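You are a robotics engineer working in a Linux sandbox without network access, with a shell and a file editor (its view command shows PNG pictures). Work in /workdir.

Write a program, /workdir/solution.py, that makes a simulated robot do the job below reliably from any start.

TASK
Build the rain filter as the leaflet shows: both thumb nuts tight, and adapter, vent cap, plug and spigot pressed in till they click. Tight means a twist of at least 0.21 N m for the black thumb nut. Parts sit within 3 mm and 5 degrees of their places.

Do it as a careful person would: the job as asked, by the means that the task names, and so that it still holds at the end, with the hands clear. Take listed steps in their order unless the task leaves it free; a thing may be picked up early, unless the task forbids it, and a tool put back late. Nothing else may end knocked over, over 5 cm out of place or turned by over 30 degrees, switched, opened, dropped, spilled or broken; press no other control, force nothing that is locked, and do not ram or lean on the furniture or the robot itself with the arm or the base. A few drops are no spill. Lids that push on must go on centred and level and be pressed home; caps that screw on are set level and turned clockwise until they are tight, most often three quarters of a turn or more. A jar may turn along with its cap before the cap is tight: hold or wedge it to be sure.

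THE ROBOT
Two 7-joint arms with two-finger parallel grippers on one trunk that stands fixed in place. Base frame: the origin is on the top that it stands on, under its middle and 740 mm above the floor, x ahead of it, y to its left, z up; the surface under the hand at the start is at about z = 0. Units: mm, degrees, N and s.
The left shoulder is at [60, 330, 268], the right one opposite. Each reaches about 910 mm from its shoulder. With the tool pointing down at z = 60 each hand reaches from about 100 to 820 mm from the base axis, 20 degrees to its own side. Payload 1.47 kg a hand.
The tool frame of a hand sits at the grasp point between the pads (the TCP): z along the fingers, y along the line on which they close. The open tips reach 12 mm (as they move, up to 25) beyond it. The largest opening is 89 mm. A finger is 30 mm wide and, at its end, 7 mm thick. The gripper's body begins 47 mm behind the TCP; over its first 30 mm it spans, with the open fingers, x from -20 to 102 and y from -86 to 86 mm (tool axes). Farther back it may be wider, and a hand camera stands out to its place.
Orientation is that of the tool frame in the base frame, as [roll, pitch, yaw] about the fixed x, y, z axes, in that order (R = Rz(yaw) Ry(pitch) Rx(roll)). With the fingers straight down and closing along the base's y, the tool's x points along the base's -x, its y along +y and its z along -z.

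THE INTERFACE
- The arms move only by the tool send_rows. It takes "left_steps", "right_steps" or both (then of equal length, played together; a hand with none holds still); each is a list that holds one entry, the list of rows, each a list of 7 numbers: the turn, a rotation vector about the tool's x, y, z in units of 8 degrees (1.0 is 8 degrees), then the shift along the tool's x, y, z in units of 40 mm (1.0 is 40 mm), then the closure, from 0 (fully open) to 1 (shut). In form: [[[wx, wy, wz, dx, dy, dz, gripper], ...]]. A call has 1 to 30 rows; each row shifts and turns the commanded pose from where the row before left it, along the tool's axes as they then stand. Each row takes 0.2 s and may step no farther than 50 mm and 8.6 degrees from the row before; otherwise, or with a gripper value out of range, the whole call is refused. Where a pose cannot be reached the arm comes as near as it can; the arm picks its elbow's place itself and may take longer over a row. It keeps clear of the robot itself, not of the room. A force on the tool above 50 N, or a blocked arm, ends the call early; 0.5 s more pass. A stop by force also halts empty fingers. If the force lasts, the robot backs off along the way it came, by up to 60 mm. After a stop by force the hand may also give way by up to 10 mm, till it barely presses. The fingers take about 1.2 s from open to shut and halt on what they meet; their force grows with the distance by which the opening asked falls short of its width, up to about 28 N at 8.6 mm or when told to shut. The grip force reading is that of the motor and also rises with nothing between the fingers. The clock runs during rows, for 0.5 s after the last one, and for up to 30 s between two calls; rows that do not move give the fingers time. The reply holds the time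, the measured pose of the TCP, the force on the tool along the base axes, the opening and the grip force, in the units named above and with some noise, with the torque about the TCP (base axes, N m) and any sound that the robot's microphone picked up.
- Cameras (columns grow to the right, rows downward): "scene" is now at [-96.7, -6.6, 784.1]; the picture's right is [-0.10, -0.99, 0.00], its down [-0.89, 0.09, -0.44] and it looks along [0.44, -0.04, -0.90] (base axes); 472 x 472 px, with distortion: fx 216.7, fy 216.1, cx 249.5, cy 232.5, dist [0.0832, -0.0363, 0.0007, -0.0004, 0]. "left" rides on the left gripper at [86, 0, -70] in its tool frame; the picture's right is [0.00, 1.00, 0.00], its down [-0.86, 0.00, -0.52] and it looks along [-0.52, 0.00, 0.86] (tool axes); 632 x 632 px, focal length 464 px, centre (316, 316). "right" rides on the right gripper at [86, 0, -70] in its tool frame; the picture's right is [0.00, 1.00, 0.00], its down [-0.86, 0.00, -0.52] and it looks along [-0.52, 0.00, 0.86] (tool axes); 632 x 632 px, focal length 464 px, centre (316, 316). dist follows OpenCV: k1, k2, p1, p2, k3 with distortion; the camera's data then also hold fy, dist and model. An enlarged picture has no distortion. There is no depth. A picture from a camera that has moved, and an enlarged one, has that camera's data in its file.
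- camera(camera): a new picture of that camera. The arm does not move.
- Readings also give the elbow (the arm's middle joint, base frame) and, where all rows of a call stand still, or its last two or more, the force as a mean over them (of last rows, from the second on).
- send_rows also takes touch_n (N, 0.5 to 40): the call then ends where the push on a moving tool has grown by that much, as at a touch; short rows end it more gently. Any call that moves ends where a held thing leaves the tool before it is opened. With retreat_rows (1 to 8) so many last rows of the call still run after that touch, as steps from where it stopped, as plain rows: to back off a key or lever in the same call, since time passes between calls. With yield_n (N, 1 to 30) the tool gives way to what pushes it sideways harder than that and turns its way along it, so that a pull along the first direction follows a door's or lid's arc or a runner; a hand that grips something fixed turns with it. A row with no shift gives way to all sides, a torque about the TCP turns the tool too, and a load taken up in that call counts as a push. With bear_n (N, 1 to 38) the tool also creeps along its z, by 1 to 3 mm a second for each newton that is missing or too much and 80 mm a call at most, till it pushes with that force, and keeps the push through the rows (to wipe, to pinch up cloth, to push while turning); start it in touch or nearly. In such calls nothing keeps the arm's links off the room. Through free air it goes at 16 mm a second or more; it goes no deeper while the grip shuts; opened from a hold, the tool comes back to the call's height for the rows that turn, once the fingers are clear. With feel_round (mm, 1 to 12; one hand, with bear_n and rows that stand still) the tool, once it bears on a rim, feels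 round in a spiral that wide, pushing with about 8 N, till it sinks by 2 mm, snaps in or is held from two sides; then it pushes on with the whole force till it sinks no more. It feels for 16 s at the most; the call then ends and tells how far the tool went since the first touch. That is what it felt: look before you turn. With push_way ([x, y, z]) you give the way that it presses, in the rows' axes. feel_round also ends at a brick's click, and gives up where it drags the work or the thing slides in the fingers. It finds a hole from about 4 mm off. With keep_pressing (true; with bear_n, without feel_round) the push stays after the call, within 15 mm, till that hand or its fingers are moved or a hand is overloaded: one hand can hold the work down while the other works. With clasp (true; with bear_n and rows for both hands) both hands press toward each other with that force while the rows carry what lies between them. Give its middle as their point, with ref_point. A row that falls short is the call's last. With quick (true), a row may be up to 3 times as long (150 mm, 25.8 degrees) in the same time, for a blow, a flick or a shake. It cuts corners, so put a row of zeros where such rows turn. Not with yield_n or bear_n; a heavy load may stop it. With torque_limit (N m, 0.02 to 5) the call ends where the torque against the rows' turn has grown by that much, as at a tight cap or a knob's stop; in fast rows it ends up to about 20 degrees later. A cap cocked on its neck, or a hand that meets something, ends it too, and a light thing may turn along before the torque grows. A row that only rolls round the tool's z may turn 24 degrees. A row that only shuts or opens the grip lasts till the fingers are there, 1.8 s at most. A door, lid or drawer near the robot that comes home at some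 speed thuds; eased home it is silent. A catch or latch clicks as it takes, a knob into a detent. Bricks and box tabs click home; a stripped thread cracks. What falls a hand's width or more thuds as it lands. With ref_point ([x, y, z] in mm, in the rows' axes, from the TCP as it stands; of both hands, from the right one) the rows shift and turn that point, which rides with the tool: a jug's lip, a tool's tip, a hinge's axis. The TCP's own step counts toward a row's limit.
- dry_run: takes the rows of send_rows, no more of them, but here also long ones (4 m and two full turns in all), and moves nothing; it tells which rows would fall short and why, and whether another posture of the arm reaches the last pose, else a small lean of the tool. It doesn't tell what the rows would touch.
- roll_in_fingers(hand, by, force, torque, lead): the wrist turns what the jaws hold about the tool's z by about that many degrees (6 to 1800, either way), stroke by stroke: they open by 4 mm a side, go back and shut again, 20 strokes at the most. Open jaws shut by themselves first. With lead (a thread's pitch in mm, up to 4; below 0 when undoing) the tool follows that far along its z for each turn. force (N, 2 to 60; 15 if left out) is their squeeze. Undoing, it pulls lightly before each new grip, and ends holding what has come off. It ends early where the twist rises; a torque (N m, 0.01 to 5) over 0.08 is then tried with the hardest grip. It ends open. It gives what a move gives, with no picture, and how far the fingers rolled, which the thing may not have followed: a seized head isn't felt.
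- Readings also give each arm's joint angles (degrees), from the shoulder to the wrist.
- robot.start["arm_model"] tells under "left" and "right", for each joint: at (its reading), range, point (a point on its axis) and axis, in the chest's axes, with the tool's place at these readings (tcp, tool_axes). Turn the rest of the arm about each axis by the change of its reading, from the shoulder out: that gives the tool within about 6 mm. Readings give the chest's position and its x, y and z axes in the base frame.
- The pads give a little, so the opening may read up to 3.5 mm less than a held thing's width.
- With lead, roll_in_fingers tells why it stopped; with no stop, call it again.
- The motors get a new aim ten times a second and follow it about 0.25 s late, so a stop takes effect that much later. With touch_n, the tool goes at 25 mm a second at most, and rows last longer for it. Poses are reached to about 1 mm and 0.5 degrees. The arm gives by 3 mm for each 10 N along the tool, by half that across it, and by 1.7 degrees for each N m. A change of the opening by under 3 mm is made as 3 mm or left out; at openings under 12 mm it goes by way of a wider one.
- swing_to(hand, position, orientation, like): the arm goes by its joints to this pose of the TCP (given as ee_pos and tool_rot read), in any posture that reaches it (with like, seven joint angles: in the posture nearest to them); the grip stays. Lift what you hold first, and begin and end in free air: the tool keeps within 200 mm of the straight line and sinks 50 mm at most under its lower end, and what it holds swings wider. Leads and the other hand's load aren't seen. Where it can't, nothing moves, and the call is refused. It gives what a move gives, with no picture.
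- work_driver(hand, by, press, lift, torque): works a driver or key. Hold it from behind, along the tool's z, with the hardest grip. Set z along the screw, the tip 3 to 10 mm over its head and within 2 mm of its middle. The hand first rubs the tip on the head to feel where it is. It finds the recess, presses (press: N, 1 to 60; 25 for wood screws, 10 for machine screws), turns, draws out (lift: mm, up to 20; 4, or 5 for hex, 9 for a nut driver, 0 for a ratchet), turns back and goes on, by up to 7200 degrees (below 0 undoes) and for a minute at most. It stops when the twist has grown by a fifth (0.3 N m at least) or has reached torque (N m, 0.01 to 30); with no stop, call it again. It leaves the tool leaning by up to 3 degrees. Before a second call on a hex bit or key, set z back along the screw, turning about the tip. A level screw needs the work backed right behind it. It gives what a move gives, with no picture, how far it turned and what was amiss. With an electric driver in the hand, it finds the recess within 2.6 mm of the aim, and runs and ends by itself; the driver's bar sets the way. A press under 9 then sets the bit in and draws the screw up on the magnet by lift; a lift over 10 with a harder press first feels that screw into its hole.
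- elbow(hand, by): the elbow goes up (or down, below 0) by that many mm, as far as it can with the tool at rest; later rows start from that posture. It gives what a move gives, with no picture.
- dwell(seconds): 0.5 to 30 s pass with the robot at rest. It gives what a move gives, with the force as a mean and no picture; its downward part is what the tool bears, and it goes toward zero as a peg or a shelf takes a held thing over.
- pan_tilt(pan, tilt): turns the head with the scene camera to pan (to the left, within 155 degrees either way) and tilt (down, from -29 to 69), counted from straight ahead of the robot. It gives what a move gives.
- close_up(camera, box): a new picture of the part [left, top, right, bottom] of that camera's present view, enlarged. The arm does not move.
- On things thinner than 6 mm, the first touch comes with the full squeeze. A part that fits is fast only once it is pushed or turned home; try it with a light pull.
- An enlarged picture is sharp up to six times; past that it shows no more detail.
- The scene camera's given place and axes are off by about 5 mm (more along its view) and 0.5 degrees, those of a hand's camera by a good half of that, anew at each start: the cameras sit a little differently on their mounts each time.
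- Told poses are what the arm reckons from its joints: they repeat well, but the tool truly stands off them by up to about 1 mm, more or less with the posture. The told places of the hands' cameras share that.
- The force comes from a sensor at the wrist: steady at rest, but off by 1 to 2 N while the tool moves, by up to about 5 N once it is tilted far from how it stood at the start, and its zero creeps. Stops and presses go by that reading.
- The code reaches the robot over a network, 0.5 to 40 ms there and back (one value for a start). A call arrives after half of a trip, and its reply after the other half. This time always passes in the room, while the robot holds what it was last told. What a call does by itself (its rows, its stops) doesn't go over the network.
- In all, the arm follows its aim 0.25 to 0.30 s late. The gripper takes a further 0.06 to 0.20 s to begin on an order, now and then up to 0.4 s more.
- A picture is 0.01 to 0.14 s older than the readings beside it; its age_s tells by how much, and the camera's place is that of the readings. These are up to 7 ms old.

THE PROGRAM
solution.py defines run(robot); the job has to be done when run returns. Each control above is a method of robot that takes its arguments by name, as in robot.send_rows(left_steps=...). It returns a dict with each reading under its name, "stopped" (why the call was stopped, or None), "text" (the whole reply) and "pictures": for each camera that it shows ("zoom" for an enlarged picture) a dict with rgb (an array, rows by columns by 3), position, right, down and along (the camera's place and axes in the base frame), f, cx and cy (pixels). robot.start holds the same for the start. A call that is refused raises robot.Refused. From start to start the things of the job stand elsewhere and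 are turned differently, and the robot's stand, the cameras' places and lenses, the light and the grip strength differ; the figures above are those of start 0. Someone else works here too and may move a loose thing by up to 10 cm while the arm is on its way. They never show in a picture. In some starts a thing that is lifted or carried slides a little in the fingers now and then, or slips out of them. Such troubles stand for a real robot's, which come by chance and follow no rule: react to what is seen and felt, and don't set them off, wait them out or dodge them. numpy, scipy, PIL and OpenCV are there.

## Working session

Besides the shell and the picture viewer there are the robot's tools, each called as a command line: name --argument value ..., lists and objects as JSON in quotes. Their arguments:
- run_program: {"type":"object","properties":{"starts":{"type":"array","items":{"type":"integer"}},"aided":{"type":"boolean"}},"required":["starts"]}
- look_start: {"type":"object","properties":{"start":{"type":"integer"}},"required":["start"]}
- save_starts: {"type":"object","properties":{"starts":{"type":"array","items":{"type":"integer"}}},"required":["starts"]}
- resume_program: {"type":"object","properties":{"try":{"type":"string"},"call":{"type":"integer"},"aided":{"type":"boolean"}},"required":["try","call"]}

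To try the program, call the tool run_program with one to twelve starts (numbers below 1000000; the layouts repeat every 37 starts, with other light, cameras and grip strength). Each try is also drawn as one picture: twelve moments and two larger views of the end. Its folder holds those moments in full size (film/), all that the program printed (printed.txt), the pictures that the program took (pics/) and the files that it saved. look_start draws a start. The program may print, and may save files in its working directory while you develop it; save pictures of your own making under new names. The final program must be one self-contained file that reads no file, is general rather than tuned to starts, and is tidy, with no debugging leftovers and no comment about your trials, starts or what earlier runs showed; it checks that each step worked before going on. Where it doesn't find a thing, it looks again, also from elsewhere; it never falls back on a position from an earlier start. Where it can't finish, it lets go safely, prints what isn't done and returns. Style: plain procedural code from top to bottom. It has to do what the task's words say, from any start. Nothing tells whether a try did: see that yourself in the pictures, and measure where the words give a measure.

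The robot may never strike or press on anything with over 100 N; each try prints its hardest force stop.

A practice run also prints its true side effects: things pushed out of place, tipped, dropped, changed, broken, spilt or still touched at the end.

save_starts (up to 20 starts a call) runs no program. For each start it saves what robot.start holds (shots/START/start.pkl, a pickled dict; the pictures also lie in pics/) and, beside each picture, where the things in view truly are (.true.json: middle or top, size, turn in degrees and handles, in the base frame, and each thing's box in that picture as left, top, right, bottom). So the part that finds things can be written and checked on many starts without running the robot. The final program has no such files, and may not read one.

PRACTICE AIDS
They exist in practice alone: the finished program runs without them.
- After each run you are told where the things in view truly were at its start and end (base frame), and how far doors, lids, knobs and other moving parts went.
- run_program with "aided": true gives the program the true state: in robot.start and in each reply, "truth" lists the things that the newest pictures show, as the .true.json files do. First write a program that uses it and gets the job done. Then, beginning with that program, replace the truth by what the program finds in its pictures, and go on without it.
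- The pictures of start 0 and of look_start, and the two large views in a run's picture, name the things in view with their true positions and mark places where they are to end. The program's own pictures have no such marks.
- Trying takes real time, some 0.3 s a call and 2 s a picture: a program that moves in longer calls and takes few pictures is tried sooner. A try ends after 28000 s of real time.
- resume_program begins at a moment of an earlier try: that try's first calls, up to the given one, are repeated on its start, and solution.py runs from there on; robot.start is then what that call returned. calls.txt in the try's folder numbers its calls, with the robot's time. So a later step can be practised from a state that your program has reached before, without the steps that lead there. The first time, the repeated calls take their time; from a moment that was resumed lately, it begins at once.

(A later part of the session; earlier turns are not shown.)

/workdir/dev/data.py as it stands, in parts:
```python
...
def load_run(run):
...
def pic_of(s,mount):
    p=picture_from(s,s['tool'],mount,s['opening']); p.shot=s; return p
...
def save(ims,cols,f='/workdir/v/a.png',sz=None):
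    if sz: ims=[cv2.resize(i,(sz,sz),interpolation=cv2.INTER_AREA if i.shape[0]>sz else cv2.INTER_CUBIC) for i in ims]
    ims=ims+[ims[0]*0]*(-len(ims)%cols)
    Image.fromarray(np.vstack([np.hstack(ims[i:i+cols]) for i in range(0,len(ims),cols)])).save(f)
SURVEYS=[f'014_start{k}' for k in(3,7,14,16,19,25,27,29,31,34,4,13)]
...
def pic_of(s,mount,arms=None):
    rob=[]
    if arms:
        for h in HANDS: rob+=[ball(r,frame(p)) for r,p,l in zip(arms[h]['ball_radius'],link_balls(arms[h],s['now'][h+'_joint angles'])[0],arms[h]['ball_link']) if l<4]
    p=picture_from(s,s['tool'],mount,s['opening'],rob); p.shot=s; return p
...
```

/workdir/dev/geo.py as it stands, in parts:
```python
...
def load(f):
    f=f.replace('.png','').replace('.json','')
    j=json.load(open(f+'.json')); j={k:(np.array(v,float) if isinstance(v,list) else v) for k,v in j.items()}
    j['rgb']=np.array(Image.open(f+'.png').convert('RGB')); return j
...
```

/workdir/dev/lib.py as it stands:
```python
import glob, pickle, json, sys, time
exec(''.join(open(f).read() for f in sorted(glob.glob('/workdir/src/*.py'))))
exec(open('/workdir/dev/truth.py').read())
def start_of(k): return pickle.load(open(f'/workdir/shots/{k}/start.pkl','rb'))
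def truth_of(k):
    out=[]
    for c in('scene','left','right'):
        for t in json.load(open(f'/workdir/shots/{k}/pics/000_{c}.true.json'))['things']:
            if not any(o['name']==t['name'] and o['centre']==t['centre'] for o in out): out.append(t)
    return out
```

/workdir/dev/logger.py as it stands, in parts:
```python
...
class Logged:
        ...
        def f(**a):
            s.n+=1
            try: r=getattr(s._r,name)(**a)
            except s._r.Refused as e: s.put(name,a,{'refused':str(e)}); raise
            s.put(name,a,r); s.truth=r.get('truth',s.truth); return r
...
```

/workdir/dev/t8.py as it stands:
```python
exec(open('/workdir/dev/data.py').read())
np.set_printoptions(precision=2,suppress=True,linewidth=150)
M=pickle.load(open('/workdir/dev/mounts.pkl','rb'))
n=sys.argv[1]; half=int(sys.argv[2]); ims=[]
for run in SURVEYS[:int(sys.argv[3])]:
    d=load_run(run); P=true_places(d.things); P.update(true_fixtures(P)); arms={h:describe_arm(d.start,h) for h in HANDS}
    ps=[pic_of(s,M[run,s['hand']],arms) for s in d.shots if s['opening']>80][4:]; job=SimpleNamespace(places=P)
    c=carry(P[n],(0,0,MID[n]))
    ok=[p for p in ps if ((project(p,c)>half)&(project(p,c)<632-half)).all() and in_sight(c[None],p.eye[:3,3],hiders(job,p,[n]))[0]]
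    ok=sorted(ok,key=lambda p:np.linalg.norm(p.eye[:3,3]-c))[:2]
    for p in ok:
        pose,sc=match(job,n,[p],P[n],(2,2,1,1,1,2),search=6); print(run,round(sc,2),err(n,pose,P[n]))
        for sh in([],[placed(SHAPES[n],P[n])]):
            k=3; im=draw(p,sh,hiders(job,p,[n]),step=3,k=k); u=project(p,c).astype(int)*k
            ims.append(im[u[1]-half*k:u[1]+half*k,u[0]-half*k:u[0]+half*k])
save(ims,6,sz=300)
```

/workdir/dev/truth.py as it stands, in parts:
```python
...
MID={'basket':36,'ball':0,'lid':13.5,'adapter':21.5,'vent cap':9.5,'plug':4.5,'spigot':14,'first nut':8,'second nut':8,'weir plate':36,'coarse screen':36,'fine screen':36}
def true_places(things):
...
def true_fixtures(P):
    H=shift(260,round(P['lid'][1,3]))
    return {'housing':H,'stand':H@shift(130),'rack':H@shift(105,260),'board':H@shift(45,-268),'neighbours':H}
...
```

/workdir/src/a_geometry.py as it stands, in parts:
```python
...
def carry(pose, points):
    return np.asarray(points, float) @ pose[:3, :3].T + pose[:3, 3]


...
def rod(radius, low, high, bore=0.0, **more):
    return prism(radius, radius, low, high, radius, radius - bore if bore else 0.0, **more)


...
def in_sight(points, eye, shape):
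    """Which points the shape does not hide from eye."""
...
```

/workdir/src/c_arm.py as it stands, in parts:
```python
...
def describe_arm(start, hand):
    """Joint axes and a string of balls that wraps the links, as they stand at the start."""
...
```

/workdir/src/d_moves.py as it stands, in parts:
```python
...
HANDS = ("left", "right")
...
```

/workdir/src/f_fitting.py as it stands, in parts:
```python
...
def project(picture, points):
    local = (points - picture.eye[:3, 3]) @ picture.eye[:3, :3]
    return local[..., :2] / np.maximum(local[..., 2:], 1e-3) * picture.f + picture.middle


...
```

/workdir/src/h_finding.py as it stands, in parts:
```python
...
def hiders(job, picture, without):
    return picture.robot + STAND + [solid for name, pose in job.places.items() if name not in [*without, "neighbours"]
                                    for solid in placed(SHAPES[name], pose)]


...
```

View /workdir/v/a.png

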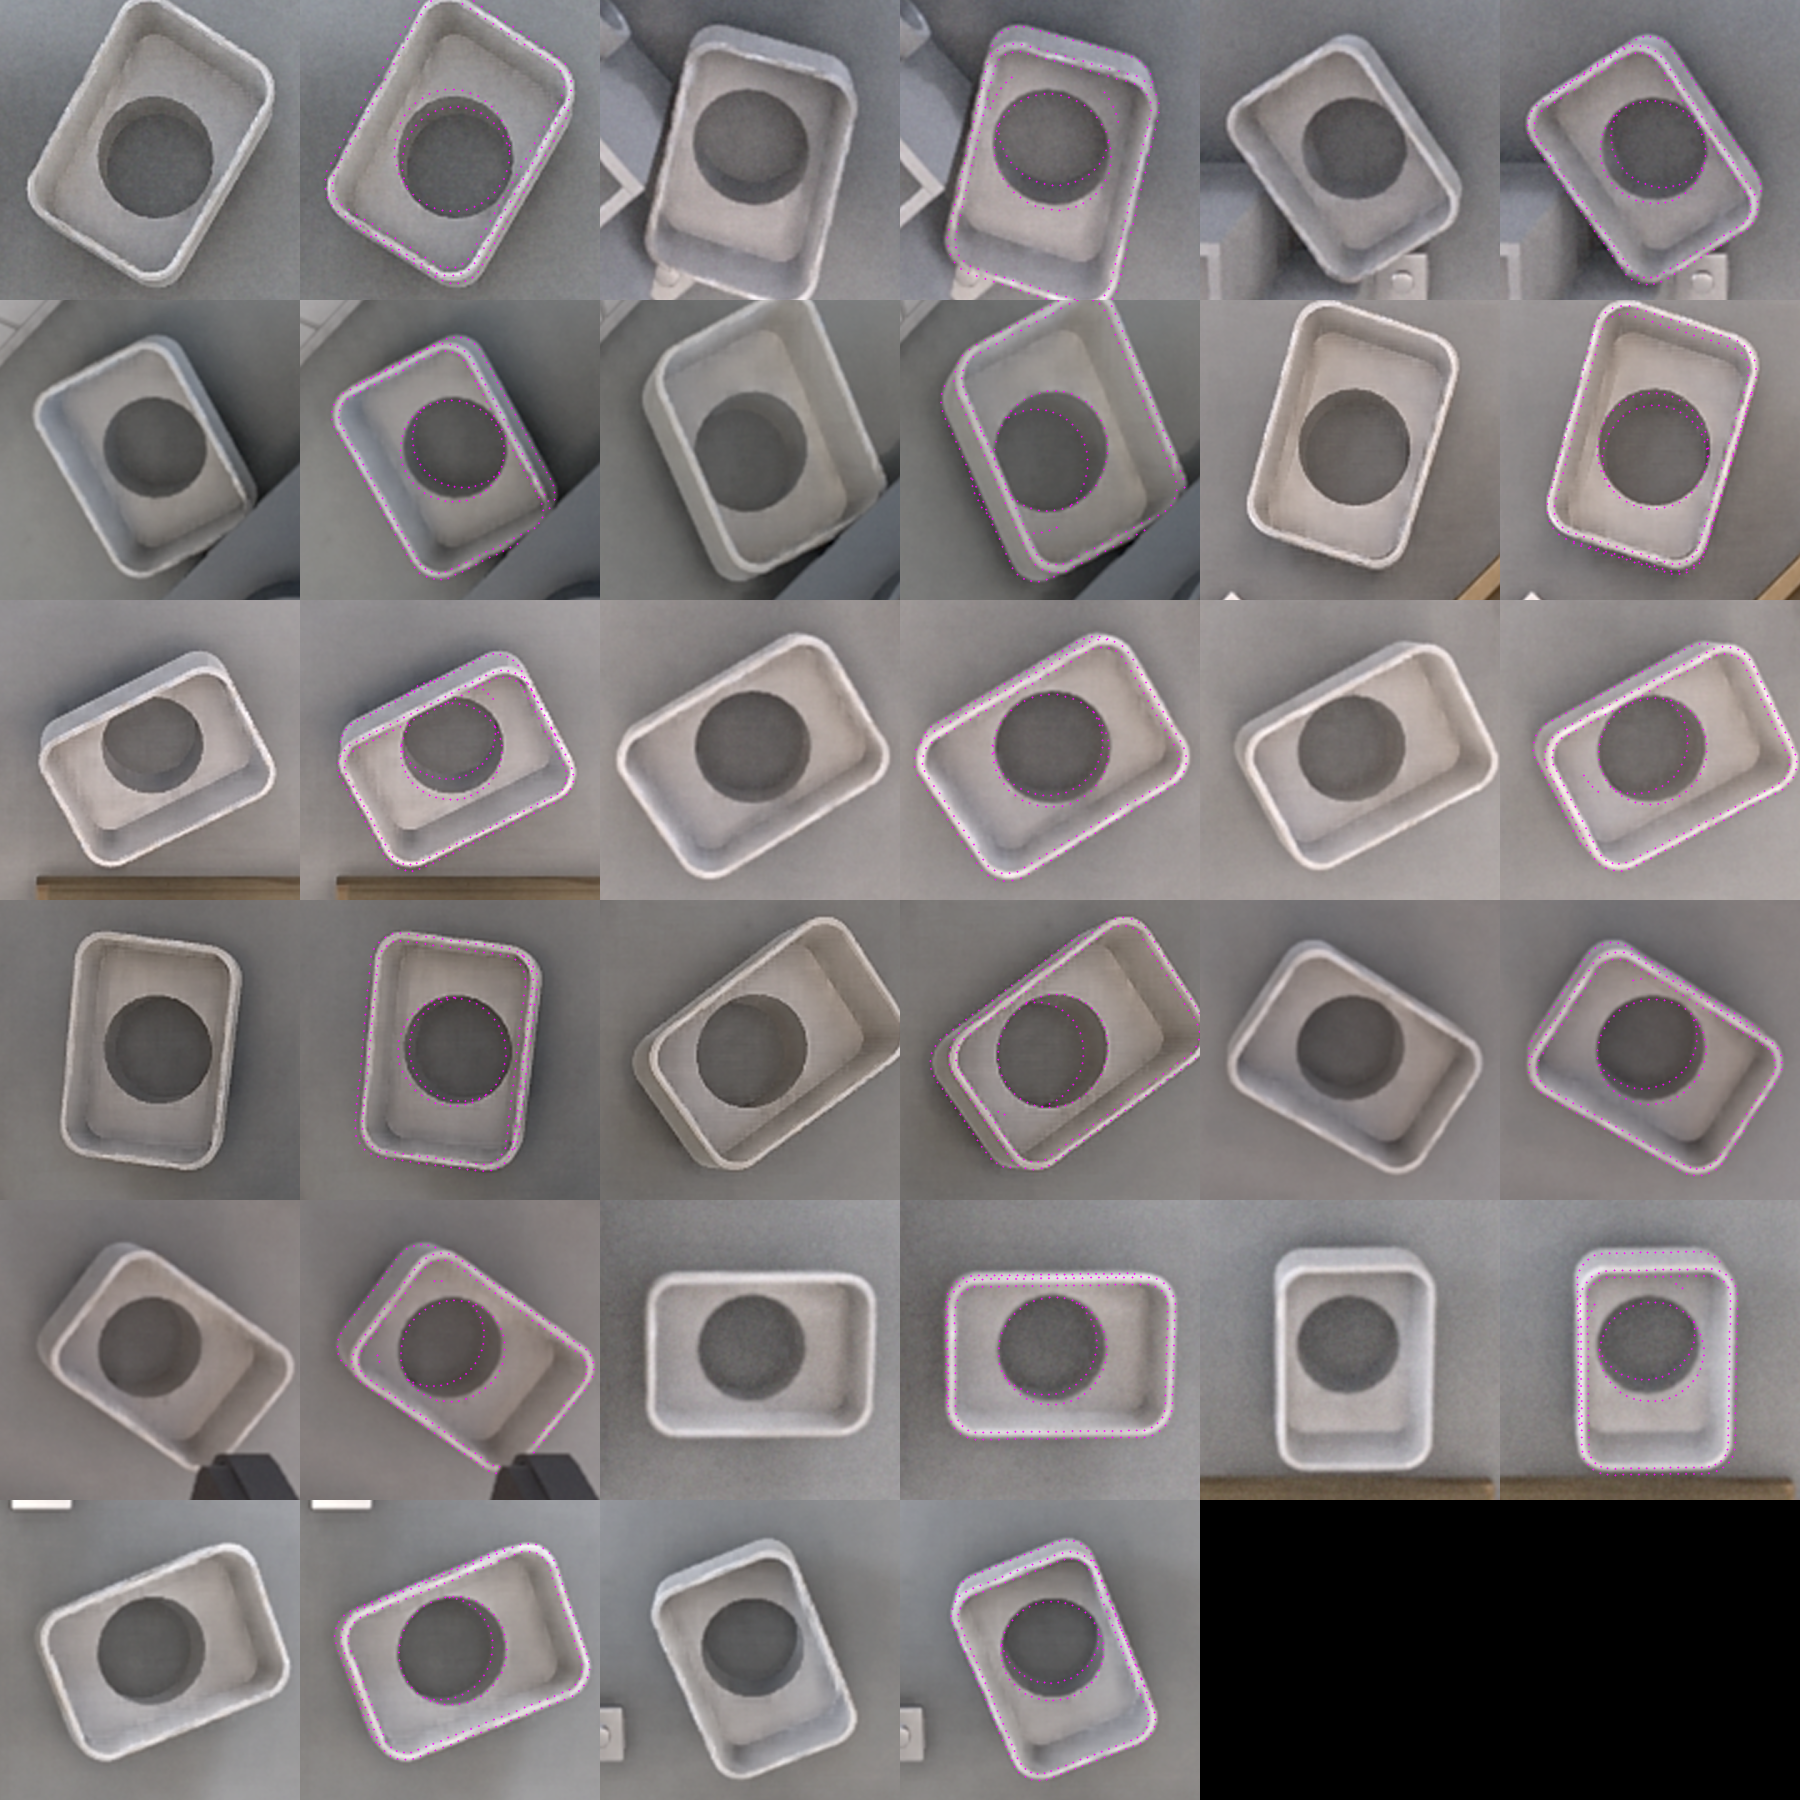

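```bash
cd /workdir; export OMP_NUM_THREADS=1; python3 dev/t8.py "vent cap" 30 12; cp v/a.png v/b.png; python3 dev/t8.py basket 70 5
```

```text
014_start3 0.53 d=[ 0.6 -1.3  0.2] tilt=0 yaw=0.0
014_start3 0.32 d=[ 0.8 -0.9  0.2] tilt=0 yaw=0.0
014_start7 0.69 d=[-0.6 -0.  -0.1] tilt=0 yaw=0.0
014_start7 0.61 d=[ 0.8 -0.3 -0.2] tilt=0 yaw=0.0
014_start14 0.47 d=[ 0.4 -0.4 -0.1] tilt=0 yaw=0.0
014_start14 0.56 d=[-1.7  0.1 -0.2] tilt=0 yaw=0.0
014_start16 0.76 d=[ 0.1  0.3 -0.1] tilt=0 yaw=0.0
014_start16 0.62 d=[ 1.8  0.6 -0.3] tilt=0 yaw=0.0
014_start19 0.39 d=[-1.   0.9  0.5] tilt=0 yaw=0.0
014_start19 0.24 d=[-1.6  1.5  0.2] tilt=0 yaw=0.0
014_start25 0.49 d=[ 0.6  1.5 -0.1] tilt=0 yaw=0.0
014_start25 0.57 d=[-0.2 -1.5 -0.3] tilt=0 yaw=0.0
014_start27 0.66 d=[ 1.8 -0.1 -1.3] tilt=0 yaw=0.0
014_start27 0.44 d=[ 0.1 -0.7 -0.5] tilt=0 yaw=0.0
014_start29 0.71 d=[ 1.  -1.6 -0.3] tilt=0 yaw=0.0
014_start29 0.58 d=[ 2.2 -0.4 -0.5] tilt=0 yaw=0.0
014_start31 0.76 d=[-0.2  0.  -0. ] tilt=0 yaw=0.0
014_start31 0.63 d=[-1.   0.1 -0.2] tilt=0 yaw=0.0
014_start34 0.65 d=[ 0.1 -0.9 -0. ] tilt=0 yaw=0.0
014_start4 0.6 d=[-1.7  0.2  0. ] tilt=0 yaw=0.0
014_start4 0.64 d=[-2.7  0.4 -0.4] tilt=0 yaw=0.0
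014_start13 0.78 d=[-1.2  0.6 -0. ] tilt=0 yaw=0.0
014_start13 0.59 d=[-0.  -0.4 -0. ] tilt=0 yaw=0.0
014_start3 0.54 d=[ 0.5  0.8 -0.1] tilt=0 yaw=0.0
014_start3 0.67 d=[2.3 0.  0. ] tilt=1 yaw=0.0
014_start7 0.56 d=[ 0.   0.6 -0.2] tilt=0 yaw=0.0
014_start7 0.59 d=[-0.5  0.6 -0.3] tilt=0 yaw=0.0
014_start14 0.51 d=[-0.2 -0.3 -0.3] tilt=0 yaw=0.0
014_start14 0.56 d=[-0.3 -0.7 -0.3] tilt=0 yaw=0.0
014_start16 0.49 d=[-0.5  0.  -0. ] tilt=0 yaw=0.0
014_start19 0.47 d=[-0.1 -0.3 -0.2] tilt=0 yaw=0.0
014_start19 0.57 d=[-0.2 -0.7 -0.6] tilt=0 yaw=0.0
```

View /workdir/v/b.png

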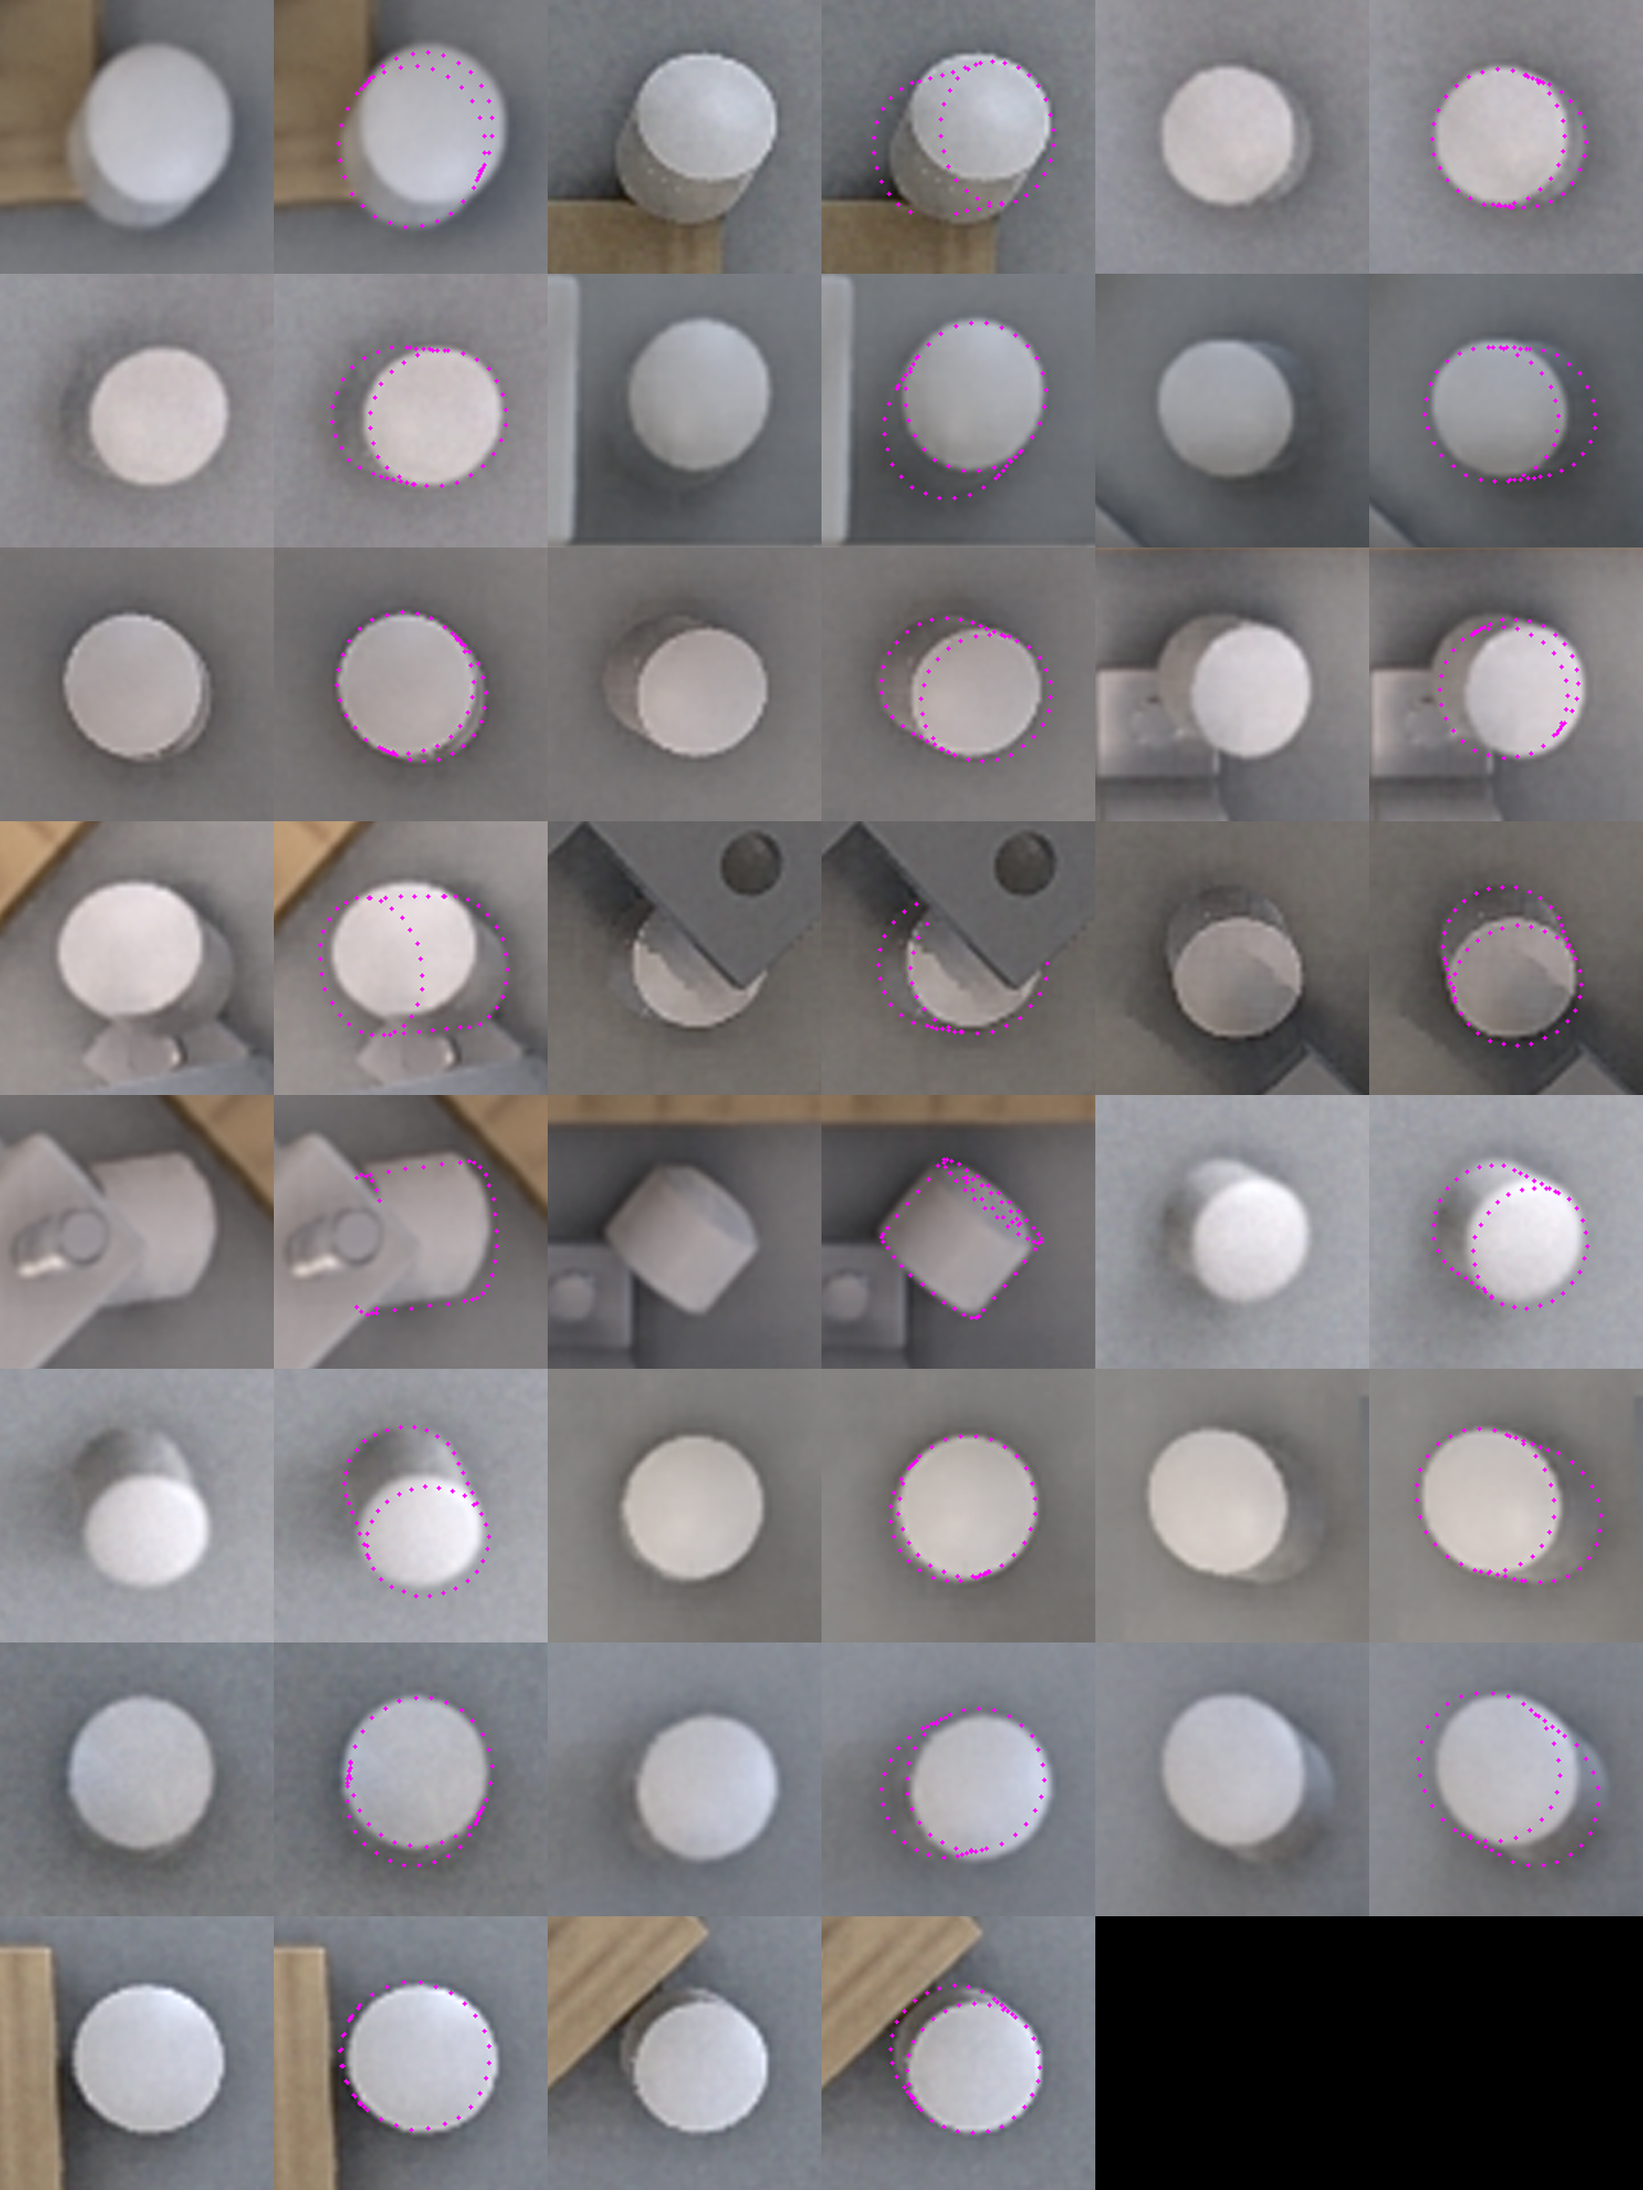

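View /workdir/v/a.png

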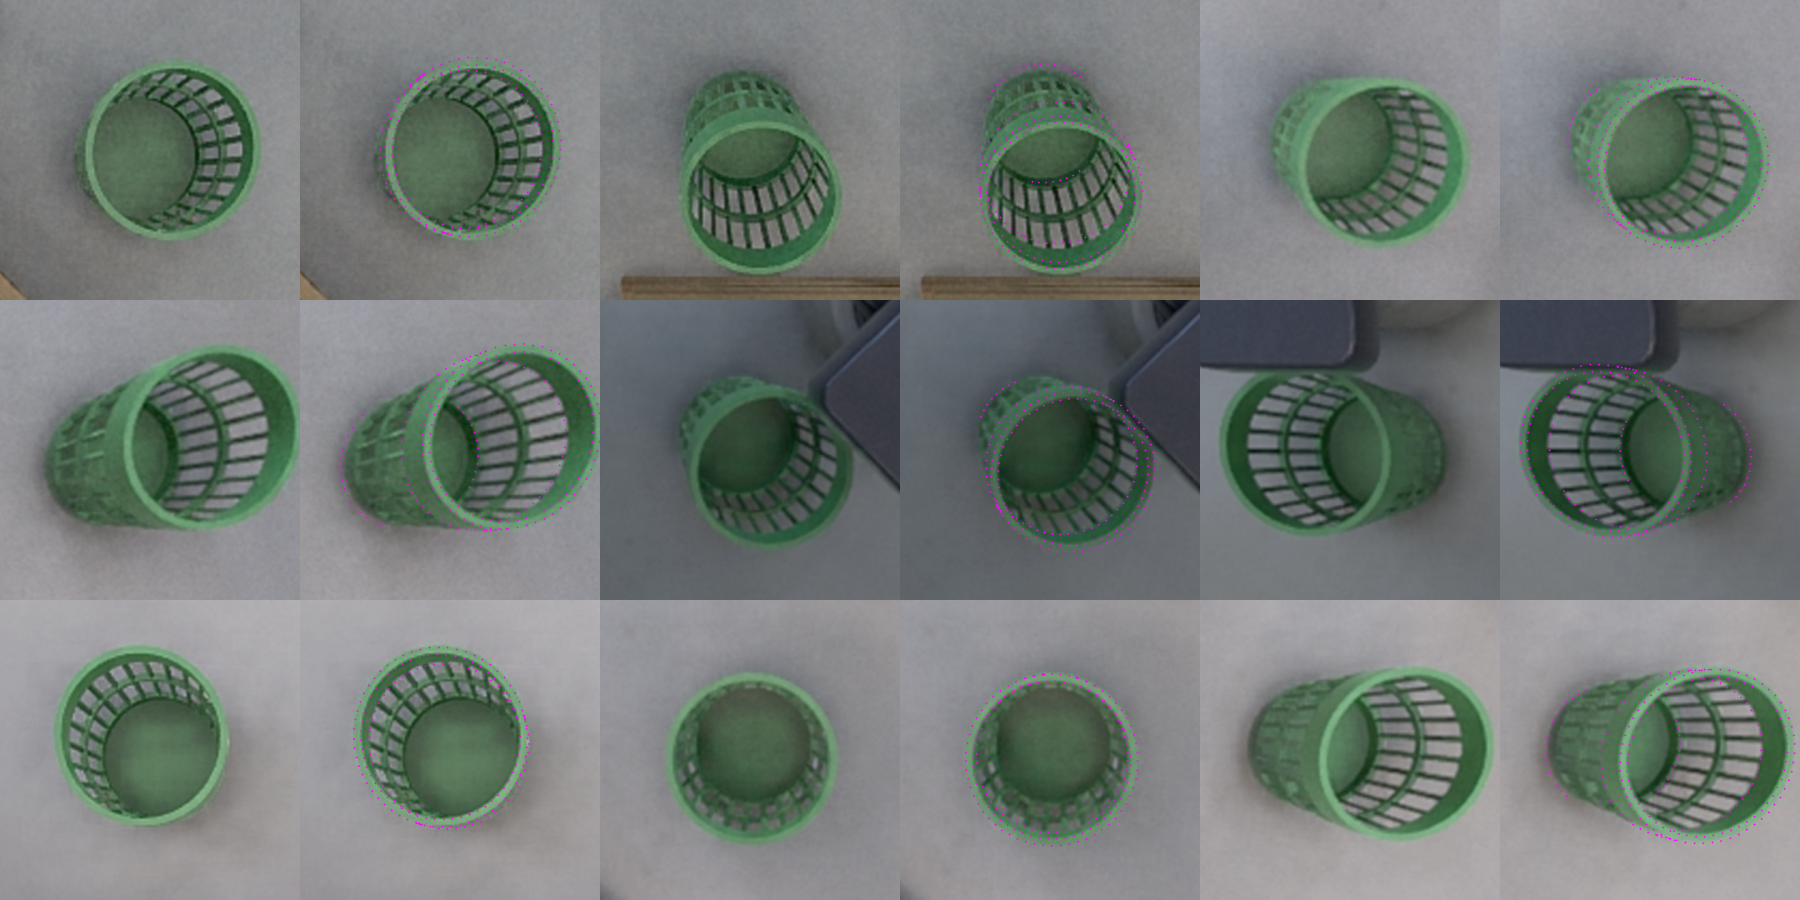

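```bash
cd /workdir; export OMP_NUM_THREADS=1; cat > dev/t9.py <<'E'
exec(open('/workdir/dev/data.py').read())
np.set_printoptions(precision=2,suppress=True,linewidth=150)
M=pickle.load(open('/workdir/dev/mounts.pkl','rb'))
n='vent cap'; C=[]
for run in SURVEYS:
    d=load_run(run); P=true_places(d.things); P.update(true_fixtures(P)); arms={h:describe_arm(d.start,h) for h in HANDS}
    if P[n][2,2]<.999: continue
    ps=[pic_of(s,M[run,s['hand']],arms) for s in d.shots if s['opening']>80][4:]; job=SimpleNamespace(places=P)
    c=carry(P[n],(0,0,MID[n]))
    C+=[(p,P[n],hiders(job,p,[n])) for p in ps if ((project(p,c)>30)&(project(p,c)<600)).all() and in_sight(c[None],p.eye[:3,3],hiders(job,p,[n]))[0]]
print(len(C))
for rb in(12,11.6):
 for zt in(14,15,16,17,18):
  print(rb,zt,[round(np.mean([fit([(p,[rod(rb,0,zt/2,edges='bottom'),rod(rt,0,zt,edges='top')],[])],T,(2,2,.01,.01,.01,.01),6)[1] for p,T,h in C]),3) for rt in(11,11.25,11.5,11.75,12)])
E
python3 dev/t9.py; python3 - <<'E'
from PIL import Image
import glob
fs=sorted(glob.glob('/workdir/runs/010_start5/pics/*_right.png')); print([f[-13:-4] for f in fs])
ims=[Image.open(f'/workdir/runs/010_start5/pics/{k}_right.png') for k in('299','308')]
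o=Image.new('RGB',(1264,632)); [o.paste(i,(632*k,0)) for k,i in enumerate(ims)]; o.save('/workdir/v/a.png')
E
```

```text
25
12 14 [np.float64(0.478), np.float64(0.532), np.float64(0.617), np.float64(0.726), np.float64(0.79)]
12 15 [np.float64(0.479), np.float64(0.54), np.float64(0.643), np.float64(0.752), np.float64(0.811)]
12 16 [np.float64(0.481), np.float64(0.549), np.float64(0.658), np.float64(0.762), np.float64(0.813)]
12 17 [np.float64(0.487), np.float64(0.548), np.float64(0.654), np.float64(0.755), np.float64(0.8)]
12 18 [np.float64(0.492), np.float64(0.545), np.float64(0.638), np.float64(0.736), np.float64(0.773)]
11.6 14 [np.float64(0.485), np.float64(0.522), np.float64(0.605), np.float64(0.714), np.float64(0.946)]
11.6 15 [np.float64(0.493), np.float64(0.542), np.float64(0.638), np.float64(0.755), np.float64(0.954)]
11.6 16 [np.float64(0.487), np.float64(0.555), np.float64(0.664), np.float64(0.79), np.float64(0.961)]
11.6 17 [np.float64(0.49), np.float64(0.56), np.float64(0.676), np.float64(0.804), np.float64(0.961)]
11.6 18 [np.float64(0.496), np.float64(0.567), np.float64(0.674), np.float64(0.798), np.float64(0.955)]
['000_right', '016_right', '027_right', '035_right', '040_right', '227_right', '236_right', '244_right', '246_right', '262_right', '267_right', '276_right', '283_right', '291_right', '294_right', '299_right', '308_right', '314_right', '322_right', '325_right']
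```

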